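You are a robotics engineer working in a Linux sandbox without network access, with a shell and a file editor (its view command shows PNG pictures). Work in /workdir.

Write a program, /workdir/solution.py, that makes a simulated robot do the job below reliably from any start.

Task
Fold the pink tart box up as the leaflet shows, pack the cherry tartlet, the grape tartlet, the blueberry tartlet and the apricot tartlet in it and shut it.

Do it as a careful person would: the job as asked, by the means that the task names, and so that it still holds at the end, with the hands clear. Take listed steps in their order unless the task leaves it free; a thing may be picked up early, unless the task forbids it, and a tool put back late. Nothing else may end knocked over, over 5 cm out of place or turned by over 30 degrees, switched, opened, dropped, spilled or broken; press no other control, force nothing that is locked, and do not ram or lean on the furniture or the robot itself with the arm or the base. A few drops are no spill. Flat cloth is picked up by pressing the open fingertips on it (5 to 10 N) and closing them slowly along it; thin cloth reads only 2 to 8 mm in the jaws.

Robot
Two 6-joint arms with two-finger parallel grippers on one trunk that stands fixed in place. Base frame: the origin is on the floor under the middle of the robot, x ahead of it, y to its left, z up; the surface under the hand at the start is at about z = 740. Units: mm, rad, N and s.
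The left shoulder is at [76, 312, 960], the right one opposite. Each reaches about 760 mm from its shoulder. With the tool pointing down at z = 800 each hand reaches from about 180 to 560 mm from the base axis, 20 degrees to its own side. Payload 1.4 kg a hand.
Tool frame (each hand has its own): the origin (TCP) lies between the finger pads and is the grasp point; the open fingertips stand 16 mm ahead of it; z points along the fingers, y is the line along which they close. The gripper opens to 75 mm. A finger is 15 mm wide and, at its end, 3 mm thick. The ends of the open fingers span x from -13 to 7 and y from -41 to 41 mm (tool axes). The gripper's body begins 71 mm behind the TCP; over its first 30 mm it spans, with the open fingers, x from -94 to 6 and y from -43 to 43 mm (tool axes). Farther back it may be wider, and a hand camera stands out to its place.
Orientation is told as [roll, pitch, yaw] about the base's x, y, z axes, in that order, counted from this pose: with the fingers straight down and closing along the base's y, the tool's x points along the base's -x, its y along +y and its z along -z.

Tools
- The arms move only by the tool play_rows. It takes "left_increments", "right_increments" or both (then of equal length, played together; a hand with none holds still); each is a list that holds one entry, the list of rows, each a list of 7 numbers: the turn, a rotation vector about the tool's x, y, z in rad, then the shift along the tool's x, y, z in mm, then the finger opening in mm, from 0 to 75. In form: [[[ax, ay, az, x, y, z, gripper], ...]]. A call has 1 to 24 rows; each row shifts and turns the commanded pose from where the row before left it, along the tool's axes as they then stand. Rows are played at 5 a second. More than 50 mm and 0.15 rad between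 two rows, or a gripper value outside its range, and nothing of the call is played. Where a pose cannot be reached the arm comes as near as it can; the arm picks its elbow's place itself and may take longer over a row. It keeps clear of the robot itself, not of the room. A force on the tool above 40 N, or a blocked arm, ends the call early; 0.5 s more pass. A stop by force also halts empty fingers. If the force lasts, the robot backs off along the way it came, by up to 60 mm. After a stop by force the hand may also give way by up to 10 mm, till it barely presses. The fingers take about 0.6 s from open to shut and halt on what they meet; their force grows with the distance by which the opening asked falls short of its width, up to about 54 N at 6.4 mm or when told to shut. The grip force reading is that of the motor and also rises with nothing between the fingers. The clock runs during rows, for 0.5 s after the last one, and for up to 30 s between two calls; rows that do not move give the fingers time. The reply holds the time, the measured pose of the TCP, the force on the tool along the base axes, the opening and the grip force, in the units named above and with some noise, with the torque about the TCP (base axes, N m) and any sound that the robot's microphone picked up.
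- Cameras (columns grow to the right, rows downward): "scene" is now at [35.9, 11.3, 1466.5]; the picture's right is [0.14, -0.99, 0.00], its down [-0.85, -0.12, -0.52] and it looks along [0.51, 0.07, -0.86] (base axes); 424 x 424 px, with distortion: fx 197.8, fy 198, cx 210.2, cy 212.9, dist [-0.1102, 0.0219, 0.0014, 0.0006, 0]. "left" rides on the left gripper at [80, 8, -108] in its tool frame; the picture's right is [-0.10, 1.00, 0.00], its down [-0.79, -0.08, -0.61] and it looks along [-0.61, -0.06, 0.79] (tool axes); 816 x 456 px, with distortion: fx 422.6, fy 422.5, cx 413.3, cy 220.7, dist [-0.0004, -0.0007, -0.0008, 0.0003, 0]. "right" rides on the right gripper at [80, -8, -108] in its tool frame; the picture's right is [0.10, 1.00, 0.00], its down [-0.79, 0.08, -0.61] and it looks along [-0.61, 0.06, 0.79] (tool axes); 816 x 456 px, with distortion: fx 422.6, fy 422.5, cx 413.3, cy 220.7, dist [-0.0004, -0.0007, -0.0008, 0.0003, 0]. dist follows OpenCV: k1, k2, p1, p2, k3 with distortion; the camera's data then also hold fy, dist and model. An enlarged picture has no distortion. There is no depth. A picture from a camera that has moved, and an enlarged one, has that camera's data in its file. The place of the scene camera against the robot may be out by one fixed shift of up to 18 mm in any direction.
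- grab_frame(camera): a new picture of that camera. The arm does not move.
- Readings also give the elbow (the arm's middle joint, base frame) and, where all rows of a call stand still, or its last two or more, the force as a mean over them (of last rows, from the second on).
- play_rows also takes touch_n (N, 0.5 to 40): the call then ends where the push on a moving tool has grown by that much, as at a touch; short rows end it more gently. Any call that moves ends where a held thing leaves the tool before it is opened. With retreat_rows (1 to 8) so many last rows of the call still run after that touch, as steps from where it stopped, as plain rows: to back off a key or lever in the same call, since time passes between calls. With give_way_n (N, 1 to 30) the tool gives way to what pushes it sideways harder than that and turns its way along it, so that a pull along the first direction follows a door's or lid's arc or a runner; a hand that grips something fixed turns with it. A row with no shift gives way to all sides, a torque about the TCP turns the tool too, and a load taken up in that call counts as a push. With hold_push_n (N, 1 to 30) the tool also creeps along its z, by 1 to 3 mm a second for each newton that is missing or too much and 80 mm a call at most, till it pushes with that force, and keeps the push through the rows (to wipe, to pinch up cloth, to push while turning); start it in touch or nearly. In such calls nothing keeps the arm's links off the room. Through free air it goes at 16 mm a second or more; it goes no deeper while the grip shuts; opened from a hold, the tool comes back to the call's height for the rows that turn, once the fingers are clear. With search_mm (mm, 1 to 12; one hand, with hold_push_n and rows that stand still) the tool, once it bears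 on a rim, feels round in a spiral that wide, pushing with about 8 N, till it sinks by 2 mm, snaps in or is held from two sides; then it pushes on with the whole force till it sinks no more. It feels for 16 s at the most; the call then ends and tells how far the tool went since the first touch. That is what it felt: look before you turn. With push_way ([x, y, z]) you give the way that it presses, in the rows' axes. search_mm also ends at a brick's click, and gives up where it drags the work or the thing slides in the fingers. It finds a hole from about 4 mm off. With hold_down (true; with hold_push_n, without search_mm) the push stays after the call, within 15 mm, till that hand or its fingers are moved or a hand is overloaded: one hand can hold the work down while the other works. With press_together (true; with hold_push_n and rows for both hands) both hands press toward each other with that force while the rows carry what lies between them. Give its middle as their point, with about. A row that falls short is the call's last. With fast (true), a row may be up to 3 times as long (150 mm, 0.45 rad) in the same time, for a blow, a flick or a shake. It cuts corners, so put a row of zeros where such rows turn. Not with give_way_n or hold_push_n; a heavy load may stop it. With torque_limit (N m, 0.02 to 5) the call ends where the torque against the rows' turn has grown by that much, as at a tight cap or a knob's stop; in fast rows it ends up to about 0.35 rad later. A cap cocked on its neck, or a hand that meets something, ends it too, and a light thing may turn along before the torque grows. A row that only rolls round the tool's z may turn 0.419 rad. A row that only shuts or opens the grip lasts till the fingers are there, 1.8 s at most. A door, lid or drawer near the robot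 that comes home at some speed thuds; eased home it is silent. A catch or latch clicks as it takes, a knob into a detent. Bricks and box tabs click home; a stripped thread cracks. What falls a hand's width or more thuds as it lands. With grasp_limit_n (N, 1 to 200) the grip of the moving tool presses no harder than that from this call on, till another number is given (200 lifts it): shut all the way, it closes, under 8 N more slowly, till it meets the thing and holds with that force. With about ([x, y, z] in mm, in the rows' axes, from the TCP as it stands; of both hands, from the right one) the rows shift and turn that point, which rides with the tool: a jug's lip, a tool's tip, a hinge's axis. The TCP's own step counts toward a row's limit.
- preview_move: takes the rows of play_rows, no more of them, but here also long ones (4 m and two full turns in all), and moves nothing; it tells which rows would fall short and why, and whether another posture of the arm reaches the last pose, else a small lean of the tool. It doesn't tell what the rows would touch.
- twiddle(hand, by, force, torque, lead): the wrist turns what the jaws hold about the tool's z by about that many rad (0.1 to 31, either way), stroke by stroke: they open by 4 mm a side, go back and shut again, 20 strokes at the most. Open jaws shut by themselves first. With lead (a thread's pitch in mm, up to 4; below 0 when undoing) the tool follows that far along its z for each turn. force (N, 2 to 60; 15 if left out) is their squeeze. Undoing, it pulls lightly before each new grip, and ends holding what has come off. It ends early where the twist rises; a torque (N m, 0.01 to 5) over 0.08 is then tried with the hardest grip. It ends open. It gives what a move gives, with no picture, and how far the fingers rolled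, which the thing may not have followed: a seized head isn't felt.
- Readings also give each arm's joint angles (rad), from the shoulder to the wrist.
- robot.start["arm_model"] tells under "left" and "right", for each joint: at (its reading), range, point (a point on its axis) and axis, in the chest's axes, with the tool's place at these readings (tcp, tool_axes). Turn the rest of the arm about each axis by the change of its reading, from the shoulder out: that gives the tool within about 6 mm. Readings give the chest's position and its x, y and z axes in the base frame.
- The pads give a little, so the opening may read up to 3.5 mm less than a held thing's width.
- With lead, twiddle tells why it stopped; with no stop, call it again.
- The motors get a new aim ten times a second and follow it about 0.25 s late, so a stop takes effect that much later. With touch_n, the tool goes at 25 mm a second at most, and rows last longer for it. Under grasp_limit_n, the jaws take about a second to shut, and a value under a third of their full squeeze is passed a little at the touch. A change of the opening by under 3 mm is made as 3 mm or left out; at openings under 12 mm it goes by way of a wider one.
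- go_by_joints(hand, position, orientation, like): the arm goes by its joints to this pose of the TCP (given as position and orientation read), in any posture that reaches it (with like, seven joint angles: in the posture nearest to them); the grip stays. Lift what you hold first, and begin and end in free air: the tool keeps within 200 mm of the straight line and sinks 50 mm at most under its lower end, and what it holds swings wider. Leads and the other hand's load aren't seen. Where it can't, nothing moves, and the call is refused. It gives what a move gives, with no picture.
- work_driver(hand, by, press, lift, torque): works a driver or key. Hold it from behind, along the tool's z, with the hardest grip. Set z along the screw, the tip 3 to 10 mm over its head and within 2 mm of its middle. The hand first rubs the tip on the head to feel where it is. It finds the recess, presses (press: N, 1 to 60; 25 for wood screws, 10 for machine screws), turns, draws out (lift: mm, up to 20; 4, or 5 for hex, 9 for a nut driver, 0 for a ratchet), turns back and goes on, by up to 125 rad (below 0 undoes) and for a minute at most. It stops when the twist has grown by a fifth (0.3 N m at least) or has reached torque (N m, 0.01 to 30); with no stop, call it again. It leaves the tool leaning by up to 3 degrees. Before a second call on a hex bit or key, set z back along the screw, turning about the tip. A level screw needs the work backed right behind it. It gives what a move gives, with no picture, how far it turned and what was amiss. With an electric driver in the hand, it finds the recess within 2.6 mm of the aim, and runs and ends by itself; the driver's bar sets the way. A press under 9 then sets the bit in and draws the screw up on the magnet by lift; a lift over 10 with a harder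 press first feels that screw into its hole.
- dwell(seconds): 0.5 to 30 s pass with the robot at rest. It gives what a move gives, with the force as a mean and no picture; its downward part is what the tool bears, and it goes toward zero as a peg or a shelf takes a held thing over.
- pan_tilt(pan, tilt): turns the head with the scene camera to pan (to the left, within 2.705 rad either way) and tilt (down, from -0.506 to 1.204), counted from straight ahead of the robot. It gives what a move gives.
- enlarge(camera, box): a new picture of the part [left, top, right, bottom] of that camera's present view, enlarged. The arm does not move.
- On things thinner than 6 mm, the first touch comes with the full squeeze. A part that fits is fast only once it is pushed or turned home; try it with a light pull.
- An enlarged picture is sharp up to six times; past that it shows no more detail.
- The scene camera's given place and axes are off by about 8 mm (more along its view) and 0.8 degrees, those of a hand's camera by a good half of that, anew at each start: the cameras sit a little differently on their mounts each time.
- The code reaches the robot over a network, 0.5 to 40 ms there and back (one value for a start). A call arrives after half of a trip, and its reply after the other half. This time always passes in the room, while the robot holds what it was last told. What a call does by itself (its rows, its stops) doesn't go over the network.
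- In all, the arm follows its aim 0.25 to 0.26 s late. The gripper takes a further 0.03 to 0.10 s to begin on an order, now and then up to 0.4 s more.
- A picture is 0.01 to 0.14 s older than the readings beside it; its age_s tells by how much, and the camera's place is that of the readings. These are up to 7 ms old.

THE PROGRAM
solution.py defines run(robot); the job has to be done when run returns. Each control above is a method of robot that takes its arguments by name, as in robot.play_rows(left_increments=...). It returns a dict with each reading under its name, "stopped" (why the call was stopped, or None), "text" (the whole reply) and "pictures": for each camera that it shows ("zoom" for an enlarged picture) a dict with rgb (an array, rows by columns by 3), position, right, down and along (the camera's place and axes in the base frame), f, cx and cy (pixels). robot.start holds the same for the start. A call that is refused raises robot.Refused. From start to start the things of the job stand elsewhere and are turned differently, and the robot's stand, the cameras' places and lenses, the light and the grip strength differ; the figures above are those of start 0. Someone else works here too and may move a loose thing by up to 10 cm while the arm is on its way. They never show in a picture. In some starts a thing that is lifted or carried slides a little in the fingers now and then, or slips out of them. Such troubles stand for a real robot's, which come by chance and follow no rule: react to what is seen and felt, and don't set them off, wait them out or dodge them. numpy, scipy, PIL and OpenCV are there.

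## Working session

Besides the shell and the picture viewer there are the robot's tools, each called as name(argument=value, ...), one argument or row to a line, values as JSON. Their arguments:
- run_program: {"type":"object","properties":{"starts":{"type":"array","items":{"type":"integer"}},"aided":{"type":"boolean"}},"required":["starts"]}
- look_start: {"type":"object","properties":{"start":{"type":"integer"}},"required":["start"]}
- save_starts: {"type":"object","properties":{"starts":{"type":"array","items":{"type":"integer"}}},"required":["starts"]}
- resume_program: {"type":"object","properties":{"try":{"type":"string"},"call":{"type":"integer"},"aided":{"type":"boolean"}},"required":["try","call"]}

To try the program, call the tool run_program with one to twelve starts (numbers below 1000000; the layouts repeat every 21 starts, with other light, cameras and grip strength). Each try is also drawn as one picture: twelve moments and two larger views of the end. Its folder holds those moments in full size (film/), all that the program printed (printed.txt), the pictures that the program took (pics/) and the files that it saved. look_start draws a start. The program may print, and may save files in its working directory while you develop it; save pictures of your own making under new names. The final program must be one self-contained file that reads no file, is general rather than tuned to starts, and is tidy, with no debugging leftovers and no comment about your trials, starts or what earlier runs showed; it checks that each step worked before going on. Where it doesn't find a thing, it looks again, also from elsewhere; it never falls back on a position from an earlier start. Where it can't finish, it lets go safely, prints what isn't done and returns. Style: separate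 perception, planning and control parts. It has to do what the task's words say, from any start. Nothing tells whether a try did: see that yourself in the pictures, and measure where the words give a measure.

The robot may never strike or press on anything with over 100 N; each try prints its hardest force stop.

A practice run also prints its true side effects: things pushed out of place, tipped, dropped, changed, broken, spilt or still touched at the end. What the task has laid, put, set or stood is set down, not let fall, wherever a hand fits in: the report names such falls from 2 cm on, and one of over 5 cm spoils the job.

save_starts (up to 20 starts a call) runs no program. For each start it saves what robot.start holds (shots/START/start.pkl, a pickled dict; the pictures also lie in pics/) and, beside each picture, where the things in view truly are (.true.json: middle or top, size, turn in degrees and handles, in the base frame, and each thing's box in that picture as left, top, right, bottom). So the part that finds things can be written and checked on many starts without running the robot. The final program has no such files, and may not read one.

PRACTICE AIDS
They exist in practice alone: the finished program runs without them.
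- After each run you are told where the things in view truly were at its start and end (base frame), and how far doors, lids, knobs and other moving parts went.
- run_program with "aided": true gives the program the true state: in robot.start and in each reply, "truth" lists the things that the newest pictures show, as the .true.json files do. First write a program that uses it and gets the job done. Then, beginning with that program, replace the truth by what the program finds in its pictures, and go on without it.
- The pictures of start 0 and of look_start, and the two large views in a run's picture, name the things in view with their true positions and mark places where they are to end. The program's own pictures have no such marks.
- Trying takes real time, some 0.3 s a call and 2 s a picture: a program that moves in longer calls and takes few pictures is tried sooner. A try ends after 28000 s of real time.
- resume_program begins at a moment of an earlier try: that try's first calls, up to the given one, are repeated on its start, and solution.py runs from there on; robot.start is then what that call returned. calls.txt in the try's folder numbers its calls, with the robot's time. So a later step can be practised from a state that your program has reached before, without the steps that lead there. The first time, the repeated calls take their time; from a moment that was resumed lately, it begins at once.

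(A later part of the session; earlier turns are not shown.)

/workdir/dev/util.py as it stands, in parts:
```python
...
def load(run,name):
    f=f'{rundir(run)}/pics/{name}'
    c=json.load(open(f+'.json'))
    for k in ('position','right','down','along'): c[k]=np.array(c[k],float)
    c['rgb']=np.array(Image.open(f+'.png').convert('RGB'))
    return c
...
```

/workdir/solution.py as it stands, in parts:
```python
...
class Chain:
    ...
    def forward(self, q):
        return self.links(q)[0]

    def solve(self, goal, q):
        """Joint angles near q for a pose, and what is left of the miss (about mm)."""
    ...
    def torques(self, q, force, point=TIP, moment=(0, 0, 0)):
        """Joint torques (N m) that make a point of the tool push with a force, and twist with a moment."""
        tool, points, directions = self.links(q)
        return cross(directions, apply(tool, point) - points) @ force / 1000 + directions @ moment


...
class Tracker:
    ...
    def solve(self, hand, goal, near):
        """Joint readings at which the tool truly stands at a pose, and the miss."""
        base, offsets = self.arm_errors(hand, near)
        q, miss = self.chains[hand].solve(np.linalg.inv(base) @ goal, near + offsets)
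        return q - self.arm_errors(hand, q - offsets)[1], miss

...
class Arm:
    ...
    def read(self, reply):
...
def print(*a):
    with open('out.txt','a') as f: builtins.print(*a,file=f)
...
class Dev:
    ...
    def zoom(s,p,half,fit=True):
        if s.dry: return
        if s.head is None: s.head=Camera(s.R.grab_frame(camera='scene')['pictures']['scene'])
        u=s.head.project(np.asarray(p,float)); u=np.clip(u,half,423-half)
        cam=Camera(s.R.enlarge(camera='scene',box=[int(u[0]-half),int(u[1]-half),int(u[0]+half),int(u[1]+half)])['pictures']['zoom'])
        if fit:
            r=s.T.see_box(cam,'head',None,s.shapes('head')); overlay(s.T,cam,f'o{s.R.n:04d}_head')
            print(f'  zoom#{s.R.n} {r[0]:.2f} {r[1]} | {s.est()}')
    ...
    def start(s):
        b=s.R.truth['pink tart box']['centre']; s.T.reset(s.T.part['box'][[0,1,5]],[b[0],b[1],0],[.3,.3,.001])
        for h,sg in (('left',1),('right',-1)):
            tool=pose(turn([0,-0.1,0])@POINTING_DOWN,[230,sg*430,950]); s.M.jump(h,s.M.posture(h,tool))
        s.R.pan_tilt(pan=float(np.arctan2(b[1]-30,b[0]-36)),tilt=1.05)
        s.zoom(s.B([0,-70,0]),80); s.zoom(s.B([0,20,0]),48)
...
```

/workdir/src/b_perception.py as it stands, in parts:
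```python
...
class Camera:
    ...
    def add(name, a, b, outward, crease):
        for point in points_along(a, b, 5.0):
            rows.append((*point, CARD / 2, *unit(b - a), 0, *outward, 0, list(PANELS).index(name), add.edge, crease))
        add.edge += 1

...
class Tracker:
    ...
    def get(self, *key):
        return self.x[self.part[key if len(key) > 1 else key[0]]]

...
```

View /workdir/start0/pics/000_scene.png

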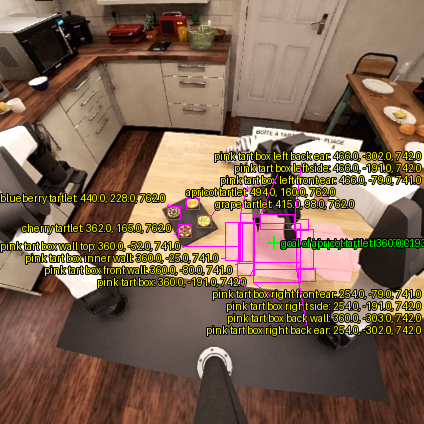

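View /workdir/runs/024_start7/film.png

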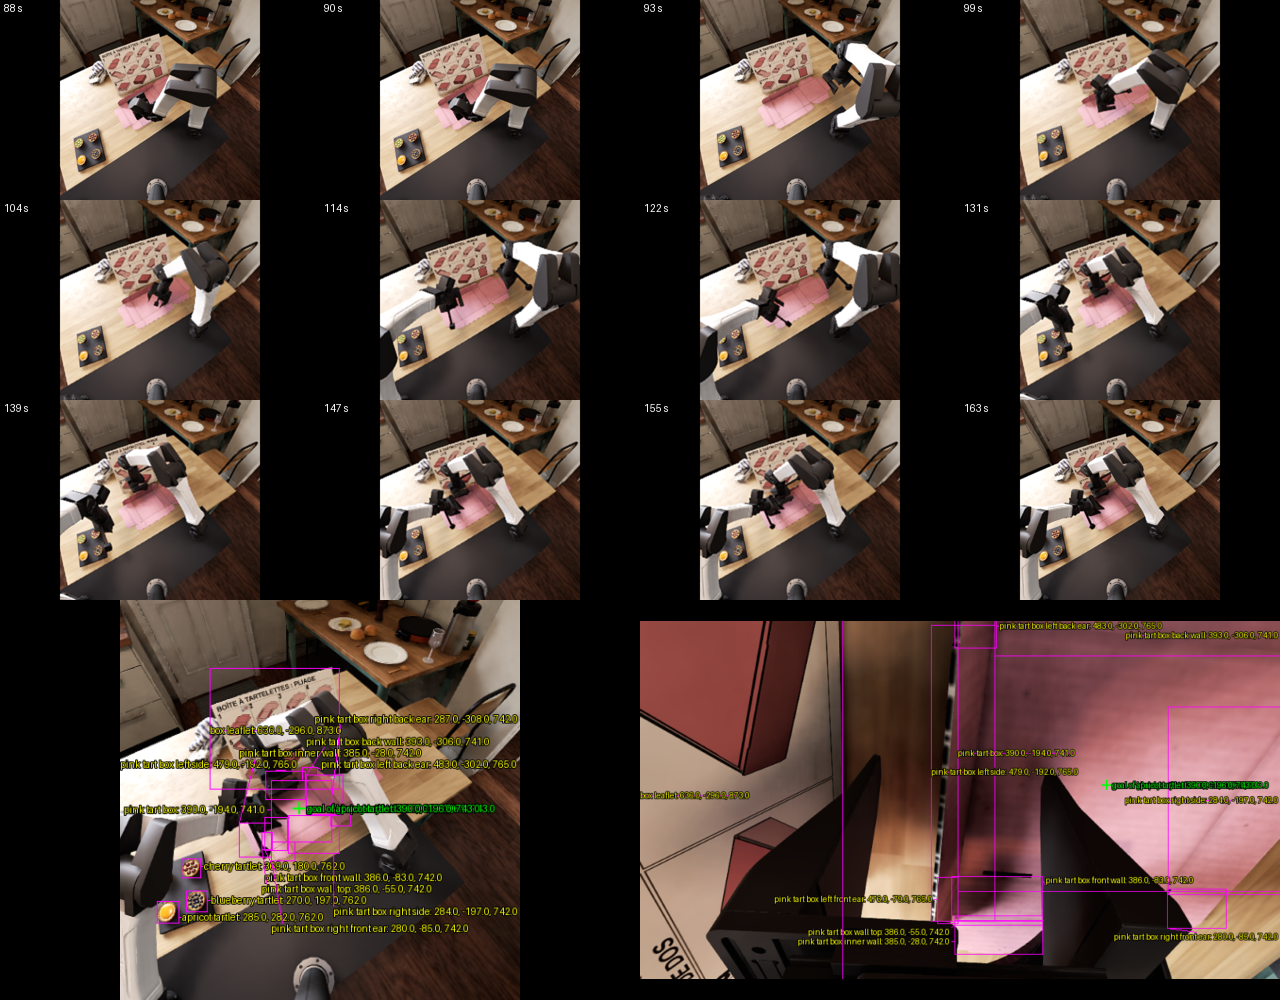

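```bash
cd /workdir && cat runs/024_start7/out.txt | cut -c1-200; for r in 020_start7 023_start3; do echo == $r; sed -n '/^def exp/,$p' runs/$r/solution.py; done; ls runs/002_start1/pics runs/003_start0/pics | head -40
```

```text
  zoom#6 0.86 291 | est(398.0,-191.0) y0.0 FS=69
  zoom#7 0.84 141 | est(398.0,-191.0) y0.0 FS=69
  fingers right 0.93 [ 3.7 -0.7 -2.5]
  look#9 right 0.68 100 | est(398.0,-191.0) y0.0 FS=69
  look#11 right 0.76 93 | est(398.0,-191.0) y0.0 FS=69
  look#14 right 0.70 56 | est(398.0,-191.0) y0.0 FS=69
  fingers left 0.94 [-4.9 -2.9  2.6]
  look#17 left 0.65 115 | est(398.0,-191.0) y0.0 FS=69
  look#19 left 0.76 134 | est(398.0,-191.0) y0.0 FS=69
  look#21 left 0.56 99 | est(398.0,-191.0) y0.0 FS=69
== far side -1 [0.4 0.7]
  look#24 right 0.69 87 | est(398.0,-191.0) y0.0 FS=69
#25 in strain[-0.71  1.51  0.99 -0.16  0.11 -0.03] A[-33.9   0.6  35.9] B[41.   1.  36.1] ph0 F[-1.  0.  1.] g74.9/0.1 | (398,-191) y1 th=71.3
#26 free strain[ 0.48 -2.09  0.43 -0.09  0.11  0.12] A[-45.3  -1.4  33.1] B[29.6 -1.7 33. ] ph-0 F[ 5.  0. -1.] g74.9/0.1 | (398,-191) y1 th=71.3
#27 free strain[ 0.4  -2.36  0.47 -0.12  0.11  0.1 ] A[-52.5  -1.3  32.1] B[22.4 -1.7 31.7] ph-0 F[ 6.  2. -2.] g74.9/0.0 | (398,-191) y1 th=71.3
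#28 free strain[ 0.46 -2.62  1.25 -0.15  0.12  0.11] A[-56.2  -0.8  32.8] B[18.7 -1.2 32.6] ph-0 F[ 6.  0. -2.] g74.9/0.1 | (398,-191) y1 th=71.3
#29 free strain[ 0.56 -2.35  1.07 -0.13  0.11  0.12] A[-61.8  -1.4  33.6] B[13.1 -1.8 33.6] ph0 F[ 6.  2. -2.] g74.9/0.0 | (395,-191) y1 th=71.3
#30 free strain[ 0.52 -2.29  0.76 -0.05  0.11  0.13] A[-67.   -0.9  32.8] B[ 7.9 -1.1 33.2] ph0 F[ 6.  2. -1.] g74.9/0.1 | (389,-191) y2 th=71.2
#31 back strain[-0.6   1.93 -1.29  0.13  0.1  -0.12] A[-33.2   0.   37.3] B[41.7  0.4 37.9] ph0 F[-6. -1.  2.] g74.9/0.0 | (389,-191) y2 th=71.1
#32 up strain[-0.54 -2.69 -0.63  0.11  0.09 -0.08] A[-33.1  -0.6  88.1] B[41.8  0.1 88. ] ph-0 F[ 1.  0. -2.] g74.9/0.1 | (389,-191) y2 th=71.1
  look#33 right 0.76 81 | est(389.5,-191.0) y0.5 FS=68
  look#35 left 0.74 77 | est(389.4,-190.9) y0.4 FS=68
#36  l tip[-28.7  60.   14. ] aim[-30.  60.   3.] F[-3.  5. 26.] g39 | box(390,-194,741) y2 t0 NS=1.3 FS=71.1 NFE=0.6 FFE=-0.7 FBE=-0.7 
#37 in strain[ 0.3   1.77  0.83 -0.15  0.11 -0.09] A[-28.5  -0.6  36.7] B[46.4 -0.1 37.1] ph0 F[ 0. -1.  2.] g74.9/0.2 | (390,-194) y2 th=71.1
#38 held strain[ 0.3  -2.55  0.94 -0.16  0.1   0.14] A[-39.7  -1.   29.5] B[35.2 -0.9 29. ] ph-0 F[ 6.  1. -2.] g74.9/0.2 | (390,-194) y2 th=71.1
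#39 held strain[ 0.57 -2.33  0.99 -0.15  0.1   0.12] A[-46.6  -1.9  30.6] B[28.3 -2.2 30.5] ph-0 F[ 6.  1. -2.] g74.9/0.1 | (390,-194) y2 th=71.1
#40 held strain[ 0.36 -2.64  1.32 -0.16  0.08  0.09] A[-54.1  -1.   30.1] B[20.8 -1.4 30. ] ph-0 F[ 6.  2. -2.] g74.9/0.1 | (390,-194) y2 th=71.1
#41 held strain[ 0.59 -2.36  1.04 -0.04  0.08  0.12] A[-59.3  -1.3  30.2] B[15.6 -1.7 30.9] ph1 F[ 6.  1. -1.] g74.9/0.1 | (390,-194) y2 th=73.3
#42 held strain[ 0.63 -2.37  1.37 -0.01  0.06  0.12] A[-64.5  -1.3  30.8] B[10.3 -1.6 32.2] ph1 F[ 5.  0. -2.] g74.9/0.1 | (390,-194) y2 th=79.6
#43 held strain[ 0.61 -2.17  1.24  0.05  0.01  0.14] A[-70.9  -1.7  31.3] B[ 4.  -1.9 33.3] ph2 F[ 6.  0. -2.] g74.9/0.0 | (390,-194) y2 th=87.1
#44 held strain[ 0.74 -2.28  1.25  0.19 -0.01  0.15] A[-75.1  -1.7  30.4] B[-0.3 -2.  33.4] ph2 F[ 6.  0. -2.] g74.9/0.1 | (390,-194) y2 th=92.3
#45 held strain[ 0.76 -2.35  1.57  0.32 -0.05  0.18] A[-78.   -1.2  30.5] B[-3.2 -1.2 34.8] ph3 F[ 7.  1. -3.] g74.9/0.1 | (390,-194) y2 th=96.7
#46 down strain[ 0.91 -1.56  1.83  0.35 -0.08  0.18] A[-79.9  -1.   29.2] B[-5.2 -1.2 34.8] ph4 F[ 7. -0. -1.] g74.9/0.1 | (390,-194) y2 th=99.4
#47 down strain[ 0.88 -1.02  2.24  0.36 -0.13  0.2 ] A[-80.2  -0.5  26.8] B[-5.6 -0.6 33.4] ph5 F[ 6. -0.  0.] g74.9/0.1 | (390,-194) y2 th=100.6
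#48 down strain[ 0.77  1.2   2.51  0.37 -0.19  0.18] A[-80.3  -0.2  24.6] B[-5.7 -0.2 32. ] ph6 F[ 3. -0.  3.] g74.9/0.0 | (390,-194) y2 th=101.1
#49 down strain[ 0.79  2.98  2.08  0.48 -0.21  0.19] A[-80.8   0.1  20.4] B[-6.3 -0.  28.4] ph6 F[ 1. -2.  5.] g74.9/0.0 | (390,-194) y2 th=102.7
#50 back strain[-0.29  0.4  -0.31  0.8  -0.21  0.06] A[-80.9   0.3  22.1] B[-6.4  0.3 29.7] ph6 F[ 0. -1. -2.] g74.9/0.2 | (390,-194) y2 th=102.7
#51 back strain[-0.66 -1.29  0.09  0.48 -0.2  -0.11] A[-81.6  -0.3  32. ] B[-6.8  0.2 37.3] ph4 F[ 0.  1. -2.] g74.9/0.0 | (390,-194) y2 th=100.9
#52 back strain[-0.69  1.57 -0.38  0.27 -0.13 -0.1 ] A[-74.4  -1.9  34.8] B[ 0.4 -1.2 37.5] ph2 F[-4. -1.  1.] g74.9/0.1 | (390,-194) y2 th=90.8
#53 back strain[-0.72  1.56 -0.42  0.07 -0.1  -0.14] A[-50.4  -3.   35.6] B[24.5 -2.6 36.8] ph1 F[-5. -0.  2.] g74.9/0.1 | (390,-194) y2 th=71.3
#54 back strain[-0.6   1.45 -0.29  0.06 -0.09 -0.13] A[-30.4  -3.6  38.6] B[44.5 -3.3 39.7] ph1 F[-6. -1.  2.] g74.9/0.1 | (390,-194) y2 th=71.3
== 020_start7
== 023_start3
def exp(D):
    M=D.M; D.start(); D.calibrate(['right'])
    k=int(D.R.truth['cherry tartlet']['centre'][0])
    N,tilt,side,rate={357:(26,-4.5,0,1.0),483:(26,-4.5,3,1.0),369:(18,-4.5,2,1.0)}.get(k,(26,-6,2,0.5))
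    for name,at,W in (('far side',0,48.8),('flap',0,41.5),('far wing',-230,41.3),('near wing',-230,41.3),('near side',0,48.8),('inner',0,47.3)):
        try: test(D,name,at,W,N,tilt,side,rate)
        except Failed as e: print('FAILED',e); return
runs/002_start1/pics:
000_left.json
000_left.png
000_right.json
000_right.png
000_scene.json
000_scene.png

runs/003_start0/pics:
000_left.json
000_left.png
000_right.json
000_right.png
000_scene.json
000_scene.png
003_scene.json
003_scene.png
004_zoom.json
004_zoom.png
005_zoom.json
005_zoom.png
006_zoom.json
006_zoom.png
007_zoom.json
007_zoom.png
008_zoom.json
008_zoom.png
009_zoom.json
009_zoom.png
```

```bash
cd /workdir && for r in 021_start3 019_start7 ; do echo == $r; sed -n '/^class Pinch/,$p' runs/$r/solution.py | sed -n '18,$p'; done; cat runs/021_start3/out.txt | cut -c1-170 | head -60; python3 -c "
from PIL import Image
import glob
for f in sorted(glob.glob('runs/003_start0/pics/*zoom.png')): print(f,Image.open(f).size)"
```

```text
== 021_start3
        R=s.D.R; b=R.now.get('pink tart box') or R.truth['pink tart box']; t=R.now.get('pink tart box '+TN[s.name])
        return f"({b['centre'][0]:.0f},{b['centre'][1]:.0f}) y{b['yaw']%360-180:.0f} th={t and t['now']}"+(f" rim={R.truth['pink tart box wall top']['now']} fr={R.truth['pink tart box front wall']['now']}" if s.name=='inner' else '')
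def test(D,name,at,W,N,share):
    M=D.M; h='right'; p=Pinch(D,h,name,at,W); print('N',N,'share',share)
    if not p.ok: return
    a=75-W-5
    D.swing(h,p.P(-2.5,75,-a,70),75); D.look(h)
    M.move(h,p.S(-2.5,75,-a,14,speed=50),free=True); p.st('near')
    M.move(h,p.S(-2.5,75,-a,4,speed=20),p.S(-2.5,75,-a,3.5,N,share,rows=3)); p.st('down')
    for w in (71,68,65):
        M.move(h,p.S(-2.5,w,-a,3.5,N,share)); p.st(f'w{w}')
    a=65-W+1
    def stick(phi): 
        r=np.radians(phi); return a*np.cos(r)+np.sqrt(W*W-(a*np.sin(r))**2)
    steps=[]
    for phi,w in ((3,65),(10,65),(17,62),(24,62),(31,62),(38,59),(42,56)): steps.append(p.S(phi,w,-a,4,N,speed=300))
    M.move(h,*steps); p.st('up')
    M.call('dwell',seconds=2); p.st('dwell')
    for w in (52,46,36):
        M.move(h,p.S(42,w,-a,4,N,rows=2)); p.st(f'w{w}')
    M.move(h,p.S(42,36,-a,6),p.S(42,36,-a,14),p.S(30,75,-a,30,rows=3),p.S(15,75,-a,90)); p.st('off')
    D.T.box_may_move(5,0.03)
    for n in ([name] if name!='inner' else ['rim','inner']): D.T.expect(n,np.radians(D.R.truth['pink tart box '+TN[n]]['now']),0.05)
    D.look(h); print('      ',D.R.tr())
def exp(D):
    M=D.M; D.start(); D.calibrate(['right'])
    k=int(D.R.truth['cherry tartlet']['centre'][0])%2
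    for name,at,W,N,share in (('far side',0,48.8,20,0.9),('flap',0,41.5,12,0.9),('far wing',-230,41.3,28,0.9),('near wing',-230,41.3,20,1.1),('near side',0,48.8,20,0.7),('inner',0,47.3,20,0.9)):
        try: test(D,name,at,W,N,share)
        except Failed as e: print('FAILED',e); return
== 019_start7
  zoom#5 0.95 344 | est(410.0,-191.0) y0.0 
  zoom#6 0.94 254 | est(410.0,-191.0) y0.0 
  fingers right 0.96 [ 5.6 -4.7 -6.9]
  look#8 right 0.89 141 | est(410.0,-191.0) y-0.0 
  look#10 right 0.91 118 | est(410.0,-191.0) y0.0 
  look#13 right 0.81 87 | est(410.0,-191.0) y0.0 
== far side -1 [0.28 0.72]
N 20 share 0.9
  look#16 right 0.90 103 | est(410.0,-191.0) y0.0 
#17 near A[-19.2   0.8  14.6] B[55.3  0.9 12. ] ph-2 F[ 0. -1.  2.] g74.6/0.1 | (410,-191) y0 th=-0.0
#18 down A[-18.1   0.3   1.4] B[56.4 -0.2 -0.9] ph-2 F[ 1.  1. 23.] g74.6/0.0 | (410,-191) y0 th=0.0
#19 w71 A[-17.2   0.2   2.9] B[53.4 -0.3  0.8] ph-2 F[ 5.  1. 17.] g70.6/0.1 | (410,-191) y0 th=0.0
#20 w68 A[-17.4   1.4   2.8] B[49.9  1.1  1.1] ph-1 F[ 4.  1. 18.] g67.4/0.0 | (410,-191) y0 th=0.0
#21 w65 A[-17.4   1.1   2.9] B[49.1  0.8  1.6] ph-1 F[ 1. -0. 16.] g66.5/11.8 | (410,-191) y0 th=0.6
#22 up A[-23.9  -1.1  -0.1] B[19.5 -0.8 37.7] ph41 F[-0.  2. 20.] g57.6/0.1 | (410,-191) y0 th=0.0
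#23 dwell A[-23.8  -1.1  -0.1] B[19.6 -0.8 37.7] ph41 F[-0.  1. 21.] g57.6/0.1 | (410,-191) y0 th=0.0
#24 w52 A[-23.1  -1.6  -0.3] B[15.  -1.2 32.8] ph41 F[-1.  1. 23.] g50.4/0.1 | (410,-191) y0 th=0.0
#25 w46 A[-23.1  -0.1  -0.5] B[11.   0.6 29. ] ph41 F[-2. -1. 23.] g45.1/0.0 | (410,-191) y0 th=0.0
#26 w36 A[-22.5  -1.1  -0.7] B[ 3.9 -0.9 22.3] ph41 F[-0.  1. 23.] g35.0/0.1 | (410,-191) y0 th=0.0
#27 off A[-10.6   1.2  94.1] B[ 61.2   1.5 115.4] ph17 F[-6. -1.  0.] g74.9/0.1 | (402,-193) y1 th=0.0
  look#28 right 0.90 85 | est(403.1,-193.5) y0.7 
       box(402,-193,741) y1 t0 
== flap -1 [-1.    0.79]
N 12 share 0.9
  look#30 right 0.82 77 | est(402.7,-193.4) y0.6 
#31 near A[-23.6  -0.   15. ] B[51.3 -0.9 11.9] ph-2 F[1. 0. 2.] g74.9/0.1 | (402,-193) y1 th=0.0
#32 down A[-23.5   0.1   4.8] B[51.4 -0.7  2.3] ph-2 F[ 0.  0. 15.] g74.9/0.1 | (402,-193) y1 th=0.0
#33 w71 A[-23.3   0.8   5.2] B[47.5  0.3  3. ] ph-2 F[ 3. -4. 14.] g70.8/0.1 | (402,-195) y1 th=0.0
#34 w68 A[-23.2   0.9   5.6] B[44.4  0.4  3.7] ph-2 F[ 2. -3. 11.] g67.7/0.0 | (402,-195) y1 th=0.0
#35 w65 A[-23.    1.2   5.9] B[41.8  0.7  4.2] ph-2 F[ 4. -4. 10.] g64.8/0.7 | (402,-195) y1 th=0.4
#36 up A[-23.2  -0.9   5.5] B[19.4 -1.2 44.3] ph42 F[ 0. -0. 16.] g57.6/0.1 | (402,-195) y1 th=1.3
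#37 dwell A[-22.7  -1.    5.6] B[19.6 -1.4 44.6] ph43 F[ 1.  1. 16.] g57.6/0.0 | (402,-195) y1 th=1.3
#38 w52 A[-22.2  -0.6   5.5] B[15.2 -1.  40. ] ph43 F[-0. -0. 14.] g50.9/0.1 | (402,-196) y1 th=1.3
#39 w46 A[-21.9  -0.3   5.3] B[11.2 -0.6 35.9] ph43 F[ 0.  0. 16.] g45.1/0.2 | (402,-196) y1 th=1.3
#40 w36 A[-22.1   0.4   5.3] B[ 3.7  0.2 29.7] ph43 F[-1.  0. 16.] g35.5/0.2 | (402,-196) y1 th=1.3
#41 off A[-16.4   8.3  91.6] B[ 55.6   7.5 112.4] ph16 F[ 1. -0. -2.] g74.9/0.1 | (401,-190) y0 th=1.3
  look#42 right 0.81 54 | est(401.5,-191.2) y0.7 
       box(401,-190,742) y0 t0 flap=1.3 
== far wing 1 [0.73 0.34]
N 28 share 0.9
  look#44 right 0.86 57 | est(401.2,-190.4) y0.5 
#45 near A[-27.1  -1.7  14.9] B[47.7 -2.5 12.4] ph-2 F[0. 0. 2.] g74.9/0.0 | (401,-190) y0 th=0.0
#46 down A[-28.4  -1.6   0.1] B[46.5 -2.4 -2.9] ph-2 F[ 4. -2. 30.] g74.9/0.0 | (401,-190) y0 th=0.1
#47 w71 A[-26.7  -0.4   1.3] B[44.1 -1.  -0.9] ph-2 F[ 4. -1. 24.] g70.8/0.2 | (401,-190) y0 th=0.1
#48 w68 A[-27.1  -1.    1.5] B[40.5 -1.8 -0.9] ph-2 F[ 4.  0. 24.] g67.7/0.0 | (401,-190) y0 th=0.1
#49 w65 A[-27.4  -1.    1.3] B[38.5 -1.8 -0.7] ph-2 F[ 4. -1. 24.] g66.0/8.4 | (401,-190) y0 th=0.7
#50 up A[-35.9   1.5  -5.1] B[ 6.7  0.9 28.9] ph39 F[-1. -2. 31.] g54.5/0.0 | (401,-190) y1 th=7.7
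#51 dwell A[-35.9   1.5  -5.1] B[ 6.7  0.9 28.9] ph39 F[-1. -1. 30.] g54.5/0.0 | (401,-190) y1 th=7.7
#52 w52 A[-36.7  -1.2  -5. ] B[ 2.2 -2.2 26.2] ph39 F[-1. -0. 31.] g49.9/0.2 | (401,-190) y1 th=7.7
#53 w46 A[-36.4  -1.3  -5.2] B[-1.9 -2.1 22.7] ph39 F[-1.  0. 32.] g44.4/0.1 | (401,-190) y1 th=7.7
#54 w36 A[-36.2  -1.7  -5.1] B[-9.1 -2.2 16.8] ph39 F[-1.  0. 31.] g34.8/0.0 | (401,-191) y1 th=7.7
#55 off A[-15.3  -4.1  92.2] B[ 56.2  -4.5 114.5] ph17 F[-5.  2.  0.] g74.9/0.0 | (399,-190) y0 th=7.7
  look#56 right 0.89 40 | est(399.4,-190.1) y0.1 FW=7
       box(399,-190,742) y0 t0 flap=1.3 FW=7.7 
== near wing 1 [0.2  0.14]
N 20 share 1.1
  look#59 right 0.83 111 | est(399.0,-189.1) y0.2 FW=8
#60 near A[-23.6   0.2  11.7] B[51.2  0.6  9.7] ph-2 F[ 0. -0.  2.] g74.9/0.0 | (399,-190) y0 th=0.0
#61 down A[-20.1  -2.1  -1.4] B[54.8 -1.4 -2. ] ph-0 F[-1. -0. 26.] g74.9/0.0 | (399,-190) y0 th=0.1
#62 w71 A[-20.4  -0.9   0. ] B[50.4 -0.1  0.5] ph0 F[-2.  0. 24.] g70.8/0.1 | (398,-190) y0 th=0.1
runs/003_start0/pics/004_zoom.png (424, 424)
runs/003_start0/pics/005_zoom.png (424, 424)
runs/003_start0/pics/006_zoom.png (424, 424)
runs/003_start0/pics/007_zoom.png (424, 424)
runs/003_start0/pics/008_zoom.png (424, 424)
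runs/003_start0/pics/009_zoom.png (424, 424)
```

View /workdir/runs/003_start0/pics/004_zoom.png

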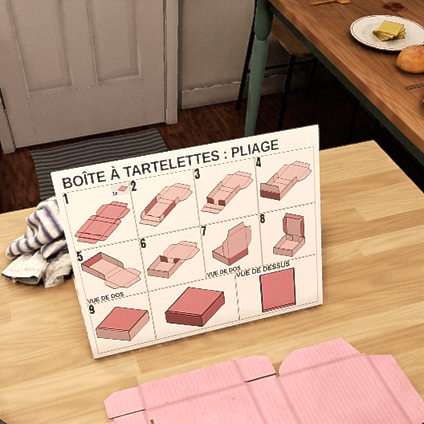

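```bash
cd /workdir && for r in 016_start7 017_start7 018_start7 019_start7 020_start7 022_start7 023_start3; do echo "== $r"; awk '/^def (test|exp|pinch|lift)/{p=1} p' runs/$r/solution.py | cut -c1-220 | head -50; done | head -190
```

```text
== 016_start7
def exp(D):
    M=D.M; D.start(); D.calibrate()
    h='right'; Y=-30; X=70
    for up in ([0,0,1],[0,0,-1],[1,0,0],[-1,0,0]):
        t=watch(D,'left',[185,200,60],[130,30,5],up); q=M.posture('left',t); print(up,np.round(t[:3,3]),np.round(t[:3,2],2),q)
    t=watch(D,'left',[185,200,75],[130,30,5],[0,0,-1])
    def P(phi,w,zz,X=X):
        r=np.radians(phi); return PT(D,[X,Y,zz],[np.sin(r),0,-np.cos(r)],[0,-1,0],[3,w/2,15])
    A=lambda w: vec(3,w/2,15)
    D.swing(h,P(-3,66,50),66); D.look(h)
    t=watch(D,'left',[200,265,90],[160,70,35],[1,0,0]); t0=t.copy(); t0[2,3]+=80; print(t)
    D.swing('left',t0,0); M.move('left',Step(t)); D.look('left')
    M.move(h,Step(P(-3,66,12),speed=50),free=True); D.look(h); M.settle(h,P(-3,66,10)); sh(D,h,A(66))
    N=22
    M.move(h,Step(P(-3.5,66,3),speed=20),Step(P(-3.5,66,3),push=[0,0,-N],point=A(50),rows=3)); sh(D,h,A(66)); sh(D,h,A(-66))
    close(D,'left',D.B([130,Y,3]))
    M.move(h,Step(P(-3.5,60,3),0,push=[0,0,-N],point=A(50),rows=8),grasp_limit_n=12); w=M.arms[h].opening; sh(D,h,A(w)); sh(D,h,A(-w))
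    close(D,'left',D.B([130,Y,3]))
    for k,phi in enumerate((5,12,14,16,18,20,22,24,26,28,30,35,40,45)):
        M.move(h,Step(P(phi,56,3+3*np.sin(np.radians(phi)),X=75),push=[0,0,-N],point=A(57),speed=50),grasp_limit_n=12+0.1*(k%2)); w=M.arms[h].opening; sh(D,h,A(w),phi); print('     B',np.round(apply(np.linalg.inv(D.T.box
        close(D,'left',apply(M.tool(h),A(-w)))
        if w<45: break
    M.move(h,Step(P(phi,56,5,X=74),push=[0,0,-3],point=A(57),rows=2),Step(P(phi,56,12,X=72),75,point=A(57),rows=4)); sh(D,h,A(75))
    M.move(h,Step(P(phi,75,70,X=40),75,speed=50)); sh(D,h,A(75))
    M.call('dwell',seconds=10); sh(D,h,A(75))
    D.look('right',fit=False)
== 017_start7
def pinch(D,h,name,at,width,mode,N,top,F=16):
    M=D.M
    def P(phi,w,X,zz):
        r=np.radians(phi); R=axes([np.sin(r),0,-np.cos(r)],[0,sg,0]); return hinge_frame(D,name,at)@pose(R,vec(X,0,zz)-R@A(w))
    A=lambda w: vec(3,-sg*w/2,15)
    best=[]
    for sg in (1,-1):
        qs=[M.posture(h,P(phi,60,-10,3)) for phi in (0,top)]
        best.append(-1 if any(q is None for q in qs) else min(M.arms[h].chain.margin(q) for q in qs))
    sg=(1,-1)[int(np.argmax(best))]
    def st(tag):
        a=M.arms[h]; Hi=np.linalg.inv(hinge_frame(D,name,at))@M.tool(h); w=a.opening
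        print(f'#{D.R.n} {tag} A{np.round(apply(Hi,A(w)),1)} B{np.round(apply(Hi,A(-w)),1)} F{np.round(a.force)} g{w:.1f}/{D.R.log[-1][2].get(h+"_grip_force")} | {D.R.tr()}')
    print('==',name,mode,N,sg,np.round(best,2))
    a0=11 if mode=='fixed' else 20; w0=min(75,width+a0+6)
    D.swing(h,P(-3,w0,-a0,60),w0); D.look(h)
    M.move(h,Step(P(-3,w0,-a0,14),speed=60),free=True); D.look(h); M.settle(h,P(-3,w0,-a0,10),2,2)
    dn=[0,0,-N]
    M.move(h,Step(P(-3.5,w0,-a0,4),speed=20),Step(P(-3.5,w0,-a0,4),push=dn,point=A(w0-15),rows=3)); st('down')
    if mode=='fixed':
        M.move(h,Step(P(-3.5,w0-6,-a0+3,4),0,push=dn,point=A(w0-15),rows=7),grasp_limit_n=F); st('shut'); w=M.arms[h].opening
        X=apply(np.linalg.inv(hinge_frame(D,name,at))@M.tool(h),A(w))[0]
        M.move(h,Step(P(top,w,X,5),push=dn,point=A(w),rows=6)); st('up')
    else:
        w=w0-6; X=-a0+3
        M.move(h,Step(P(-3.5,w,X,4),w,push=dn,point=A(w0-15),rows=3),grasp_limit_n=200); st('near')
        steps=[]
        for k,phi in enumerate([-3,*np.linspace(3,top,5)]):
            w-=3.05; X+=3
            steps.append(Step(P(phi,w,X,4.5),w,push=dn,point=A(w),speed=500))
        M.move(h,*steps); st('up')
    w=M.arms[h].opening
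    M.move(h,Step(P(top,w,X,5),push=[0,0,-3],point=A(w),rows=1),Step(P(top,w,X-2,14),75,point=A(w),rows=4),Step(P(top/2,75,X-15,80),75,speed=80),grasp_limit_n=200); st('off')
    D.T.box_may_move(4,0.02); D.T.expect(name,0.25,0.25); D.look(h); print('      ',D.R.tr())
def exp(D):
    M=D.M; D.start(); D.calibrate(['right'])
    first=D.R.truth['cherry tartlet']['centre'][0]<365
    modes=[('fixed',22),('slide',12)]
    for k,(name,at,width) in enumerate((('far side',0,49),('near side',0,49),('far wing',-230,41),('near wing',-230,41),('flap',0,41.5))):
        pinch(D,'right',name,at,width,*modes[(k+first)%2],36)
== 018_start7
def pinch(D,h,name,at,width,mode,N,top,F=16):
    M=D.M
    def P(phi,w,X,zz):
        r=np.radians(phi); R=axes([np.sin(r),0,-np.cos(r)],[0,sg,0]); return hinge_frame(D,name,at)@pose(R,vec(X,0,zz)-R@A(w))
    A=lambda w: vec(3,-sg*w/2,15)
    best=[]
    for sg in (1,-1):
        qs=[M.posture(h,P(phi,60,-10,3)) for phi in (0,top)]
        best.append(-1 if any(q is None for q in qs) else min(M.arms[h].chain.margin(q) for q in qs))
    sg=(1,-1)[int(np.argmax(best))]
    def st(tag):
        a=M.arms[h]; Hi=np.linalg.inv(hinge_frame(D,name,at))@M.tool(h); w=a.opening
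        print(f'#{D.R.n} {tag} A{np.round(apply(Hi,A(w)),1)} B{np.round(apply(Hi,A(-w)),1)} F{np.round(a.force)} g{w:.1f}/{D.R.log[-1][2].get(h+"_grip_force")} | {D.R.tr()}')
    print('==',name,mode,N,sg,np.round(best,2))
    a0=11 if mode=='fixed' else 20; w0=min(75,width+a0+6)
    D.swing(h,P(-3,w0,-a0,60),w0); D.look(h)
    M.move(h,Step(P(-3,w0,-a0,14),speed=60),free=True); D.look(h); M.settle(h,P(-3,w0,-a0,10),2,2)
    dn=[0,0,-N]
    M.move(h,Step(P(-3.5,w0,-a0,4),speed=20),Step(P(-3.5,w0,-a0,4),push=dn,point=A(w0-15),rows=3)); st('down')
    if mode=='fixed':
        M.move(h,Step(P(-3.5,w0-6,-a0+3,4),0,push=dn,point=A(w0-15),rows=7),grasp_limit_n=F); st('shut'); w=M.arms[h].opening
        X=apply(np.linalg.inv(hinge_frame(D,name,at))@M.tool(h),A(w))[0]
        M.move(h,Step(P(top,w,X,5),push=dn,point=A(w),rows=6)); st('up')
    else:
        w=w0-6; X=-a0+3
        M.move(h,Step(P(-3.5,w,X,4),w,push=dn,point=A(w0-15),rows=3),grasp_limit_n=200); st('near')
        steps=[]
        for k,phi in enumerate([-3,*np.linspace(3,top,5)]):
            w-=3.05; X+=3
            steps.append(Step(P(phi,w,X,4.5),w,push=dn,point=A(w),speed=500))
        M.move(h,*steps); st('up')
    w=M.arms[h].opening
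    M.move(h,Step(P(top,w,X,6),point=A(w),rows=1),Step(P(top,w,X,16),point=A(w)),Step(P(top,w,X,18),min(75,w+20),point=A(w),rows=3),Step(P(top/2,75,X-15,80),75,speed=80),grasp_limit_n=200); st('off')
    D.T.box_may_move(4,0.02); D.T.expect(name,0.25,0.25); D.look(h); print('      ',D.R.tr())

def exp(D):
    M=D.M; D.start(); D.calibrate()
    name='far side'; now=lambda: D.R.truth['pink tart box left side']['now']
    pinch(D,'right',name,-30,49,'fixed',22,36)
    L=([.1,-.9,-1],[-1,.1,0])
    D.swing('left',D.P([-30,70,60],*L),0); D.look('left')
    M.move('left',Step(D.P([-30,70,12],*L),speed=60),Step(D.P([-30,70,3],*L),speed=25),Step(D.P([-30,70,3],*L),push=[0,0,-15],rows=3)); D.show('left')
    tip=vec(3,2.4,15); h='right'
    def P(r,th,tilt=-8,down=0):
        t=np.radians(th); k=np.radians(tilt); return PT(D,[81.5+r*np.cos(t),-55,1.5+r*np.sin(t)-down],[np.sin(k),0,-np.cos(k)],[0,-1,0],tip)
    M.move(h,Step(P(70,45),0))
    for top in (45,70,90,110,130,150,170):
        th=now(); print('from',th)
        M.move(h,Step(P(75,max(th,30)),0),Step(P(62,th-8 if th>12 else 3),speed=60))
        steps=[]
== 019_start7
def pinch(D,h,name,at,width,N,top,F,th0):
    M=D.M
    def P(phi,w,X,zz):
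        r=np.radians(phi); R=axes([np.sin(r),0,-np.cos(r)],[0,sg,0]); return hinge_frame(D,name,at)@pose(R,vec(X,0,zz)-R@A(w))
    A=lambda w: vec(3,-sg*w/2,15)
    best=[]
    for sg in (1,-1):
        qs=[M.posture(h,P(phi,60,-10,3)) for phi in (0,top)]
        best.append(-1 if any(q is None for q in qs) else min(M.arms[h].chain.margin(q) for q in qs))
    sg=(1,-1)[int(np.argmax(best))]
    def st(tag):
        a=M.arms[h]; Hi=np.linalg.inv(hinge_frame(D,name,at))@M.tool(h); w=a.opening
        print(f'#{D.R.n} {tag} A{np.round(apply(Hi,A(w)),1)} B{np.round(apply(Hi,A(-w)),1)} F{np.round(a.force)} g{w:.1f}/{D.R.log[-1][2].get(h+"_grip_force")} | {D.R.tr()}')
    print('==',name,N,top,F,sg,np.round(best,2))
    a0=13; w0=min(75,width*np.cos(np.radians(th0))+a0+8)
    D.swing(h,P(-3,w0,-a0,70),w0); D.look(h)
    M.move(h,Step(P(-3,w0,-a0,14),speed=50),free=True); st('near')
    dn=[0,0,-N]
    M.move(h,Step(P(-3.5,w0,-a0,2),speed=20),Step(P(-3.5,w0,-a0,3),push=dn,point=A(w0-15),rows=3)); st('down')
    M.move(h,Step(P(-3.5,w0-8,-a0+4,4),0,push=dn,point=A(w0-15),rows=7),grasp_limit_n=F); st('shut'); w=M.arms[h].opening
    X=apply(np.linalg.inv(hinge_frame(D,name,at))@M.tool(h),A(w))[0]
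    M.move(h,Step(P(top,w,X,5),push=dn,point=A(w),rows=int(top/7)+1)); st('up')
    w=M.arms[h].opening
    M.move(h,Step(P(top,w,X,6),point=A(w),rows=1),Step(P(top,w,X,16),point=A(w)),Step(P(top,w,X,18),min(75,w+20),point=A(w),rows=3),Step(P(top/2,75,X-15,90),75,speed=80),grasp_limit_n=200); st('off')
    D.T.box_may_move(5,0.03); D.T.expect(name,np.radians(D.R.truth['pink tart box '+TN[name]]['now']),0.1); D.look(h); print('      ',D.R.tr())
def exp(D):
    M=D.M; D.start(); D.calibrate(['right'])
    name='far side'; now=lambda: D.R.truth['pink tart box left side']['now']
    for top,F in ((18,14),(26,12),(36,10),(45,10),(50,10),(50,10)):
        pinch(D,'right',name,0,49,20,top,F,now())
    M.call('dwell',seconds=30); print(D.R.tr())
== 020_start7
== 022_start7
def exp(D):
    M=D.M; h='right'
    D.R.grab_frame(camera='scene')
    D.T.expect('far side',np.radians(71),0.05)
    D.start(); D.calibrate(['right'])
    p=Pinch(D,h,'far side',0,48.8); a=30; N=20
    D.swing(h,p.P(5,75,-a,90),75); D.look(h)
    M.move(h,p.S(5,75,-a,14,speed=50),free=True); p.st('near')
    M.move(h,p.S(5,75,-a,4,speed=20),p.S(5,75,-a,3.5,N,1,rows=3)); p.st('down')
    for w in (60,54,51,48,45,42,39,36,33,36,39,42,45,48,51,54,60):
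        M.move(h,p.S(5,w,-a,3.5,N)); p.st(f'w{w}')
    M.move(h,p.S(35,75,-a,3.5,N,rows=5)); p.st('tilt')
    for w in (60,54,48,42,36,30,24,18,14,18,24,30,36,42,48,54,60):
        M.move(h,p.S(35,w,-a,3.5,N)); p.st(f'w{w}')
== 023_start3
def test(D,name,at,W,N,tilt,side,rate):
    M=D.M; h='right'; p=Pinch(D,h,name,at,W,36)
    if not p.ok: return
    def S(phi,w,a,N,share=1,fx=0,**k):
        return Step(p.P(phi,w,-a,3.5),w,push=hinge_frame(D,name,at)[:3,:3]@vec(-fx,0,-N),point=p.A(w*(2*share-1)),speed=300,**k)
    a=75-W-4
    D.swing(h,p.P(tilt,75,-a,70),75); D.look(h)
    M.move(h,p.S(tilt,75,-a,15,speed=50),free=True)
    M.move(h,p.S(tilt,75,-a,6,speed=20),S(tilt,75,a,N,.9,rows=3)); p.st(f'N{N} t{tilt} s{side} r{rate}')
    M.move(h,S(tilt,71,a,N,.9),S(tilt,68,a-1,N,.9),S(tilt,65,a-4,N,.9,side)); p.st('shut')
    a-=5; steps=[]; wq=65
    for k,th in enumerate((0,3,8,15,23,31,39,46)):
        a-=rate; r=np.radians(th); d=vec(a+W*np.cos(r),W*np.sin(r)); w=np.linalg.norm(d); phi=np.degrees(np.arctan2(d[1],d[0]))-3
        st=S(phi,w,a,N,1,side)
        if w-2<wq-1.5: wq=min(wq-3,round(w-2))
        st.opening=wq; steps.append(st)
    M.move(h,*steps); p.st('up')
    M.move(h,p.S(phi,wq,-a,5),p.S(phi,wq,-a,14),p.S(20,75,-a,35,rows=3),p.S(10,75,-a,90)); 
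    D.T.box_may_move(5,0.03)
    for n in ([name] if name!='inner' else ['rim','inner']): D.T.expect(n,np.radians(D.R.truth['pink tart box '+TN[n]]['now']),0.05)
    D.look(h); print('      ->',p.tr())
def exp(D):
```

```bash
cd /workdir && head -5 runs/024_start7/calls.txt | cut -c1-150; sed -n '56,64p' runs/024_start7/calls.txt | cut -c1-150; cat dev/mont.py; python3 - <<'E'
import pickle,glob
seen=set()
for f in sorted(glob.glob('runs/*/log.pkl')):
    for n,k,e in pickle.load(open(f,'rb')):
        s=e.get('stopped')
        if s and s[:30] not in seen: seen.add(s[:30]); print(f,n,s)
        for key in e:
            if key not in seen and not key.startswith(('left_','right_')): seen.add(key); print('KEY',key,str(e[key])[:120])
E
```

```text
1 1.3 s go_by_joints
2 2.8 s go_by_joints
3 4.3 s pan_tilt
4 4.3 s grab_frame
5 4.3 s enlarge
56 86.6 s play_rows
57 88.1 s play_rows
58 89.7 s dwell
59 89.7 s grab_frame
60 90.4 s go_by_joints
61 92.0 s go_by_joints
62 93.0 s pan_tilt
63 93.0 s grab_frame
64 93.1 s enlarge
import sys,glob,numpy as np
from PIL import Image, ImageDraw
def mont(fs,cols,out,scale=1.0,label=True):
    ims=[Image.open(f).convert('RGB') for f in fs]
    w=int(max(i.width for i in ims)*scale); h=int(max(i.height for i in ims)*scale)
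    rows=(len(ims)+cols-1)//cols
    M=Image.new('RGB',(w*cols,h*rows))
    for k,(i,f) in enumerate(zip(ims,fs)):
        i=i.resize((int(i.width*scale),int(i.height*scale)),Image.LANCZOS)
        if label: 
            d=ImageDraw.Draw(i); t=f.split('/')[-1][:-4]; d.rectangle([0,0,6*len(t)+4,12],fill='black'); d.text((2,0),t,fill='yellow')
        M.paste(i,((k%cols)*w,(k//cols)*h))
    M.save(out)
if __name__=='__main__':
    # mont.py run pattern cols [scale] [from] [to] [out]
    a=sys.argv
    run=sorted(glob.glob(f'/workdir/runs/{a[1]}*'))[0]
    fs=sorted(glob.glob(f'{run}/pics/*{a[2]}*.png'),key=lambda f:int(f.split('/')[-1].split('_')[0]))
    lo=int(a[5]) if len(a)>5 else 1; hi=int(a[6]) if len(a)>6 else 99999
    fs=[f for f in fs if lo<=int(f.split('/')[-1].split('_')[0])<=hi]
    print([f.split('/')[-1][:-4] for f in fs])
    mont(fs,int(a[3]),'/workdir/tmp/'+(a[7] if len(a)>7 else 'a')+'.png',float(a[4]) if len(a)>4 else 1)Traceback (most recent call last):
  File "<stdin>", line 4, in <module>
ValueError: too many values to unpack (expected 3)
```

```bash
cd /workdir && python3 - <<'E'
import pickle,runpy,numpy as np
np.set_printoptions(precision=3,suppress=True,linewidth=200)
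G=runpy.run_path('runs/021_start3/solution.py')
st=pickle.load(open('shots/3/start.pkl','rb'))
from scipy.spatial.transform import Rotation
log=pickle.load(open('runs/021_start3/log.pkl','rb'))
a=G['Arm'](st,'right'); ch=a.chain; cmd=None; errs=[]
for n,k,e in log:
    if n=='go_by_joints' and k['hand']=='right': q=np.delete(k['like'],2); cmd=ch.forward(q)
    if n=='play_rows' and 'right_increments' in k:
        for row in k['right_increments'][0]:
            cmd=cmd@G['pose'](G['turn'](row[:3]),row[3:6]); q=ch.solve(cmd,q)[0]
        a.command=q; a.read(e)
        felt=a.motors-ch.torques(a.motors,a.force,np.zeros(3),np.array(e['right_wrist_torque']))/G['STIFFNESS']
        errs.append(np.r_[felt-q,np.linalg.norm(ch.forward(felt)[:3,3]-cmd[:3,3]),np.linalg.norm(a.force)])
errs=np.array(errs); print(errs[:20]); print(errs.mean(0),errs.std(0))
E
```

```text
[[ 0.001 -0.025 -0.    -0.099 -0.019 -0.004 27.829  4.309]
 [-0.001  0.016  0.005  0.116 -0.015  0.032 35.172  5.078]
 [-0.003 -0.016 -0.002 -0.082  0.029 -0.007 22.743  3.544]
 [-0.009 -0.017 -0.007 -0.107  0.043  0.001 31.669  4.894]
 [ 0.003  0.013  0.008  0.012  0.011  0.009  7.365  2.728]
 [ 0.002 -0.032 -0.009 -0.208 -0.008 -0.018 60.793  8.149]
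 [ 0.004 -0.013 -0.009 -0.005 -0.022 -0.007 11.219  1.749]
 [-0.006 -0.003 -0.003 -0.019 -0.007 -0.001  6.765 22.716]
 [-0.004  0.027 -0.007  0.107 -0.002  0.016 31.351 18.063]
 [-0.004  0.021  0.004  0.08   0.003  0.011 27.511 18.345]
 [ 0.     0.003 -0.007  0.008 -0.008 -0.001  1.494 16.522]
 [-0.014 -0.011  0.01   0.01   0.001  0.003  7.187 20.269]
 [-0.009 -0.007  0.011  0.026 -0.021  0.006  9.459 23.125]
 [-0.001 -0.01  -0.008 -0.011 -0.022 -0.006 10.669 22.708]
 [-0.008  0.001  0.009  0.049 -0.014 -0.002 16.229 23.319]
 [-0.001 -0.035 -0.003 -0.161  0.02  -0.022 50.37   5.85 ]
 [-0.003 -0.029 -0.016 -0.156  0.015 -0.026 49.657  6.336]
 [-0.005 -0.008 -0.008  0.013  0.    -0.004  5.79   2.385]
 [-0.004 -0.011 -0.003  0.005 -0.015 -0.003  5.353 14.712]
 [-0.006  0.013  0.016  0.089 -0.008  0.004 30.582 14.732]]
[-0.001 -0.002 -0.003 -0.005 -0.001 -0.    19.815 15.716] [ 0.005  0.016  0.009  0.079  0.02   0.015 14.65   9.236]
```

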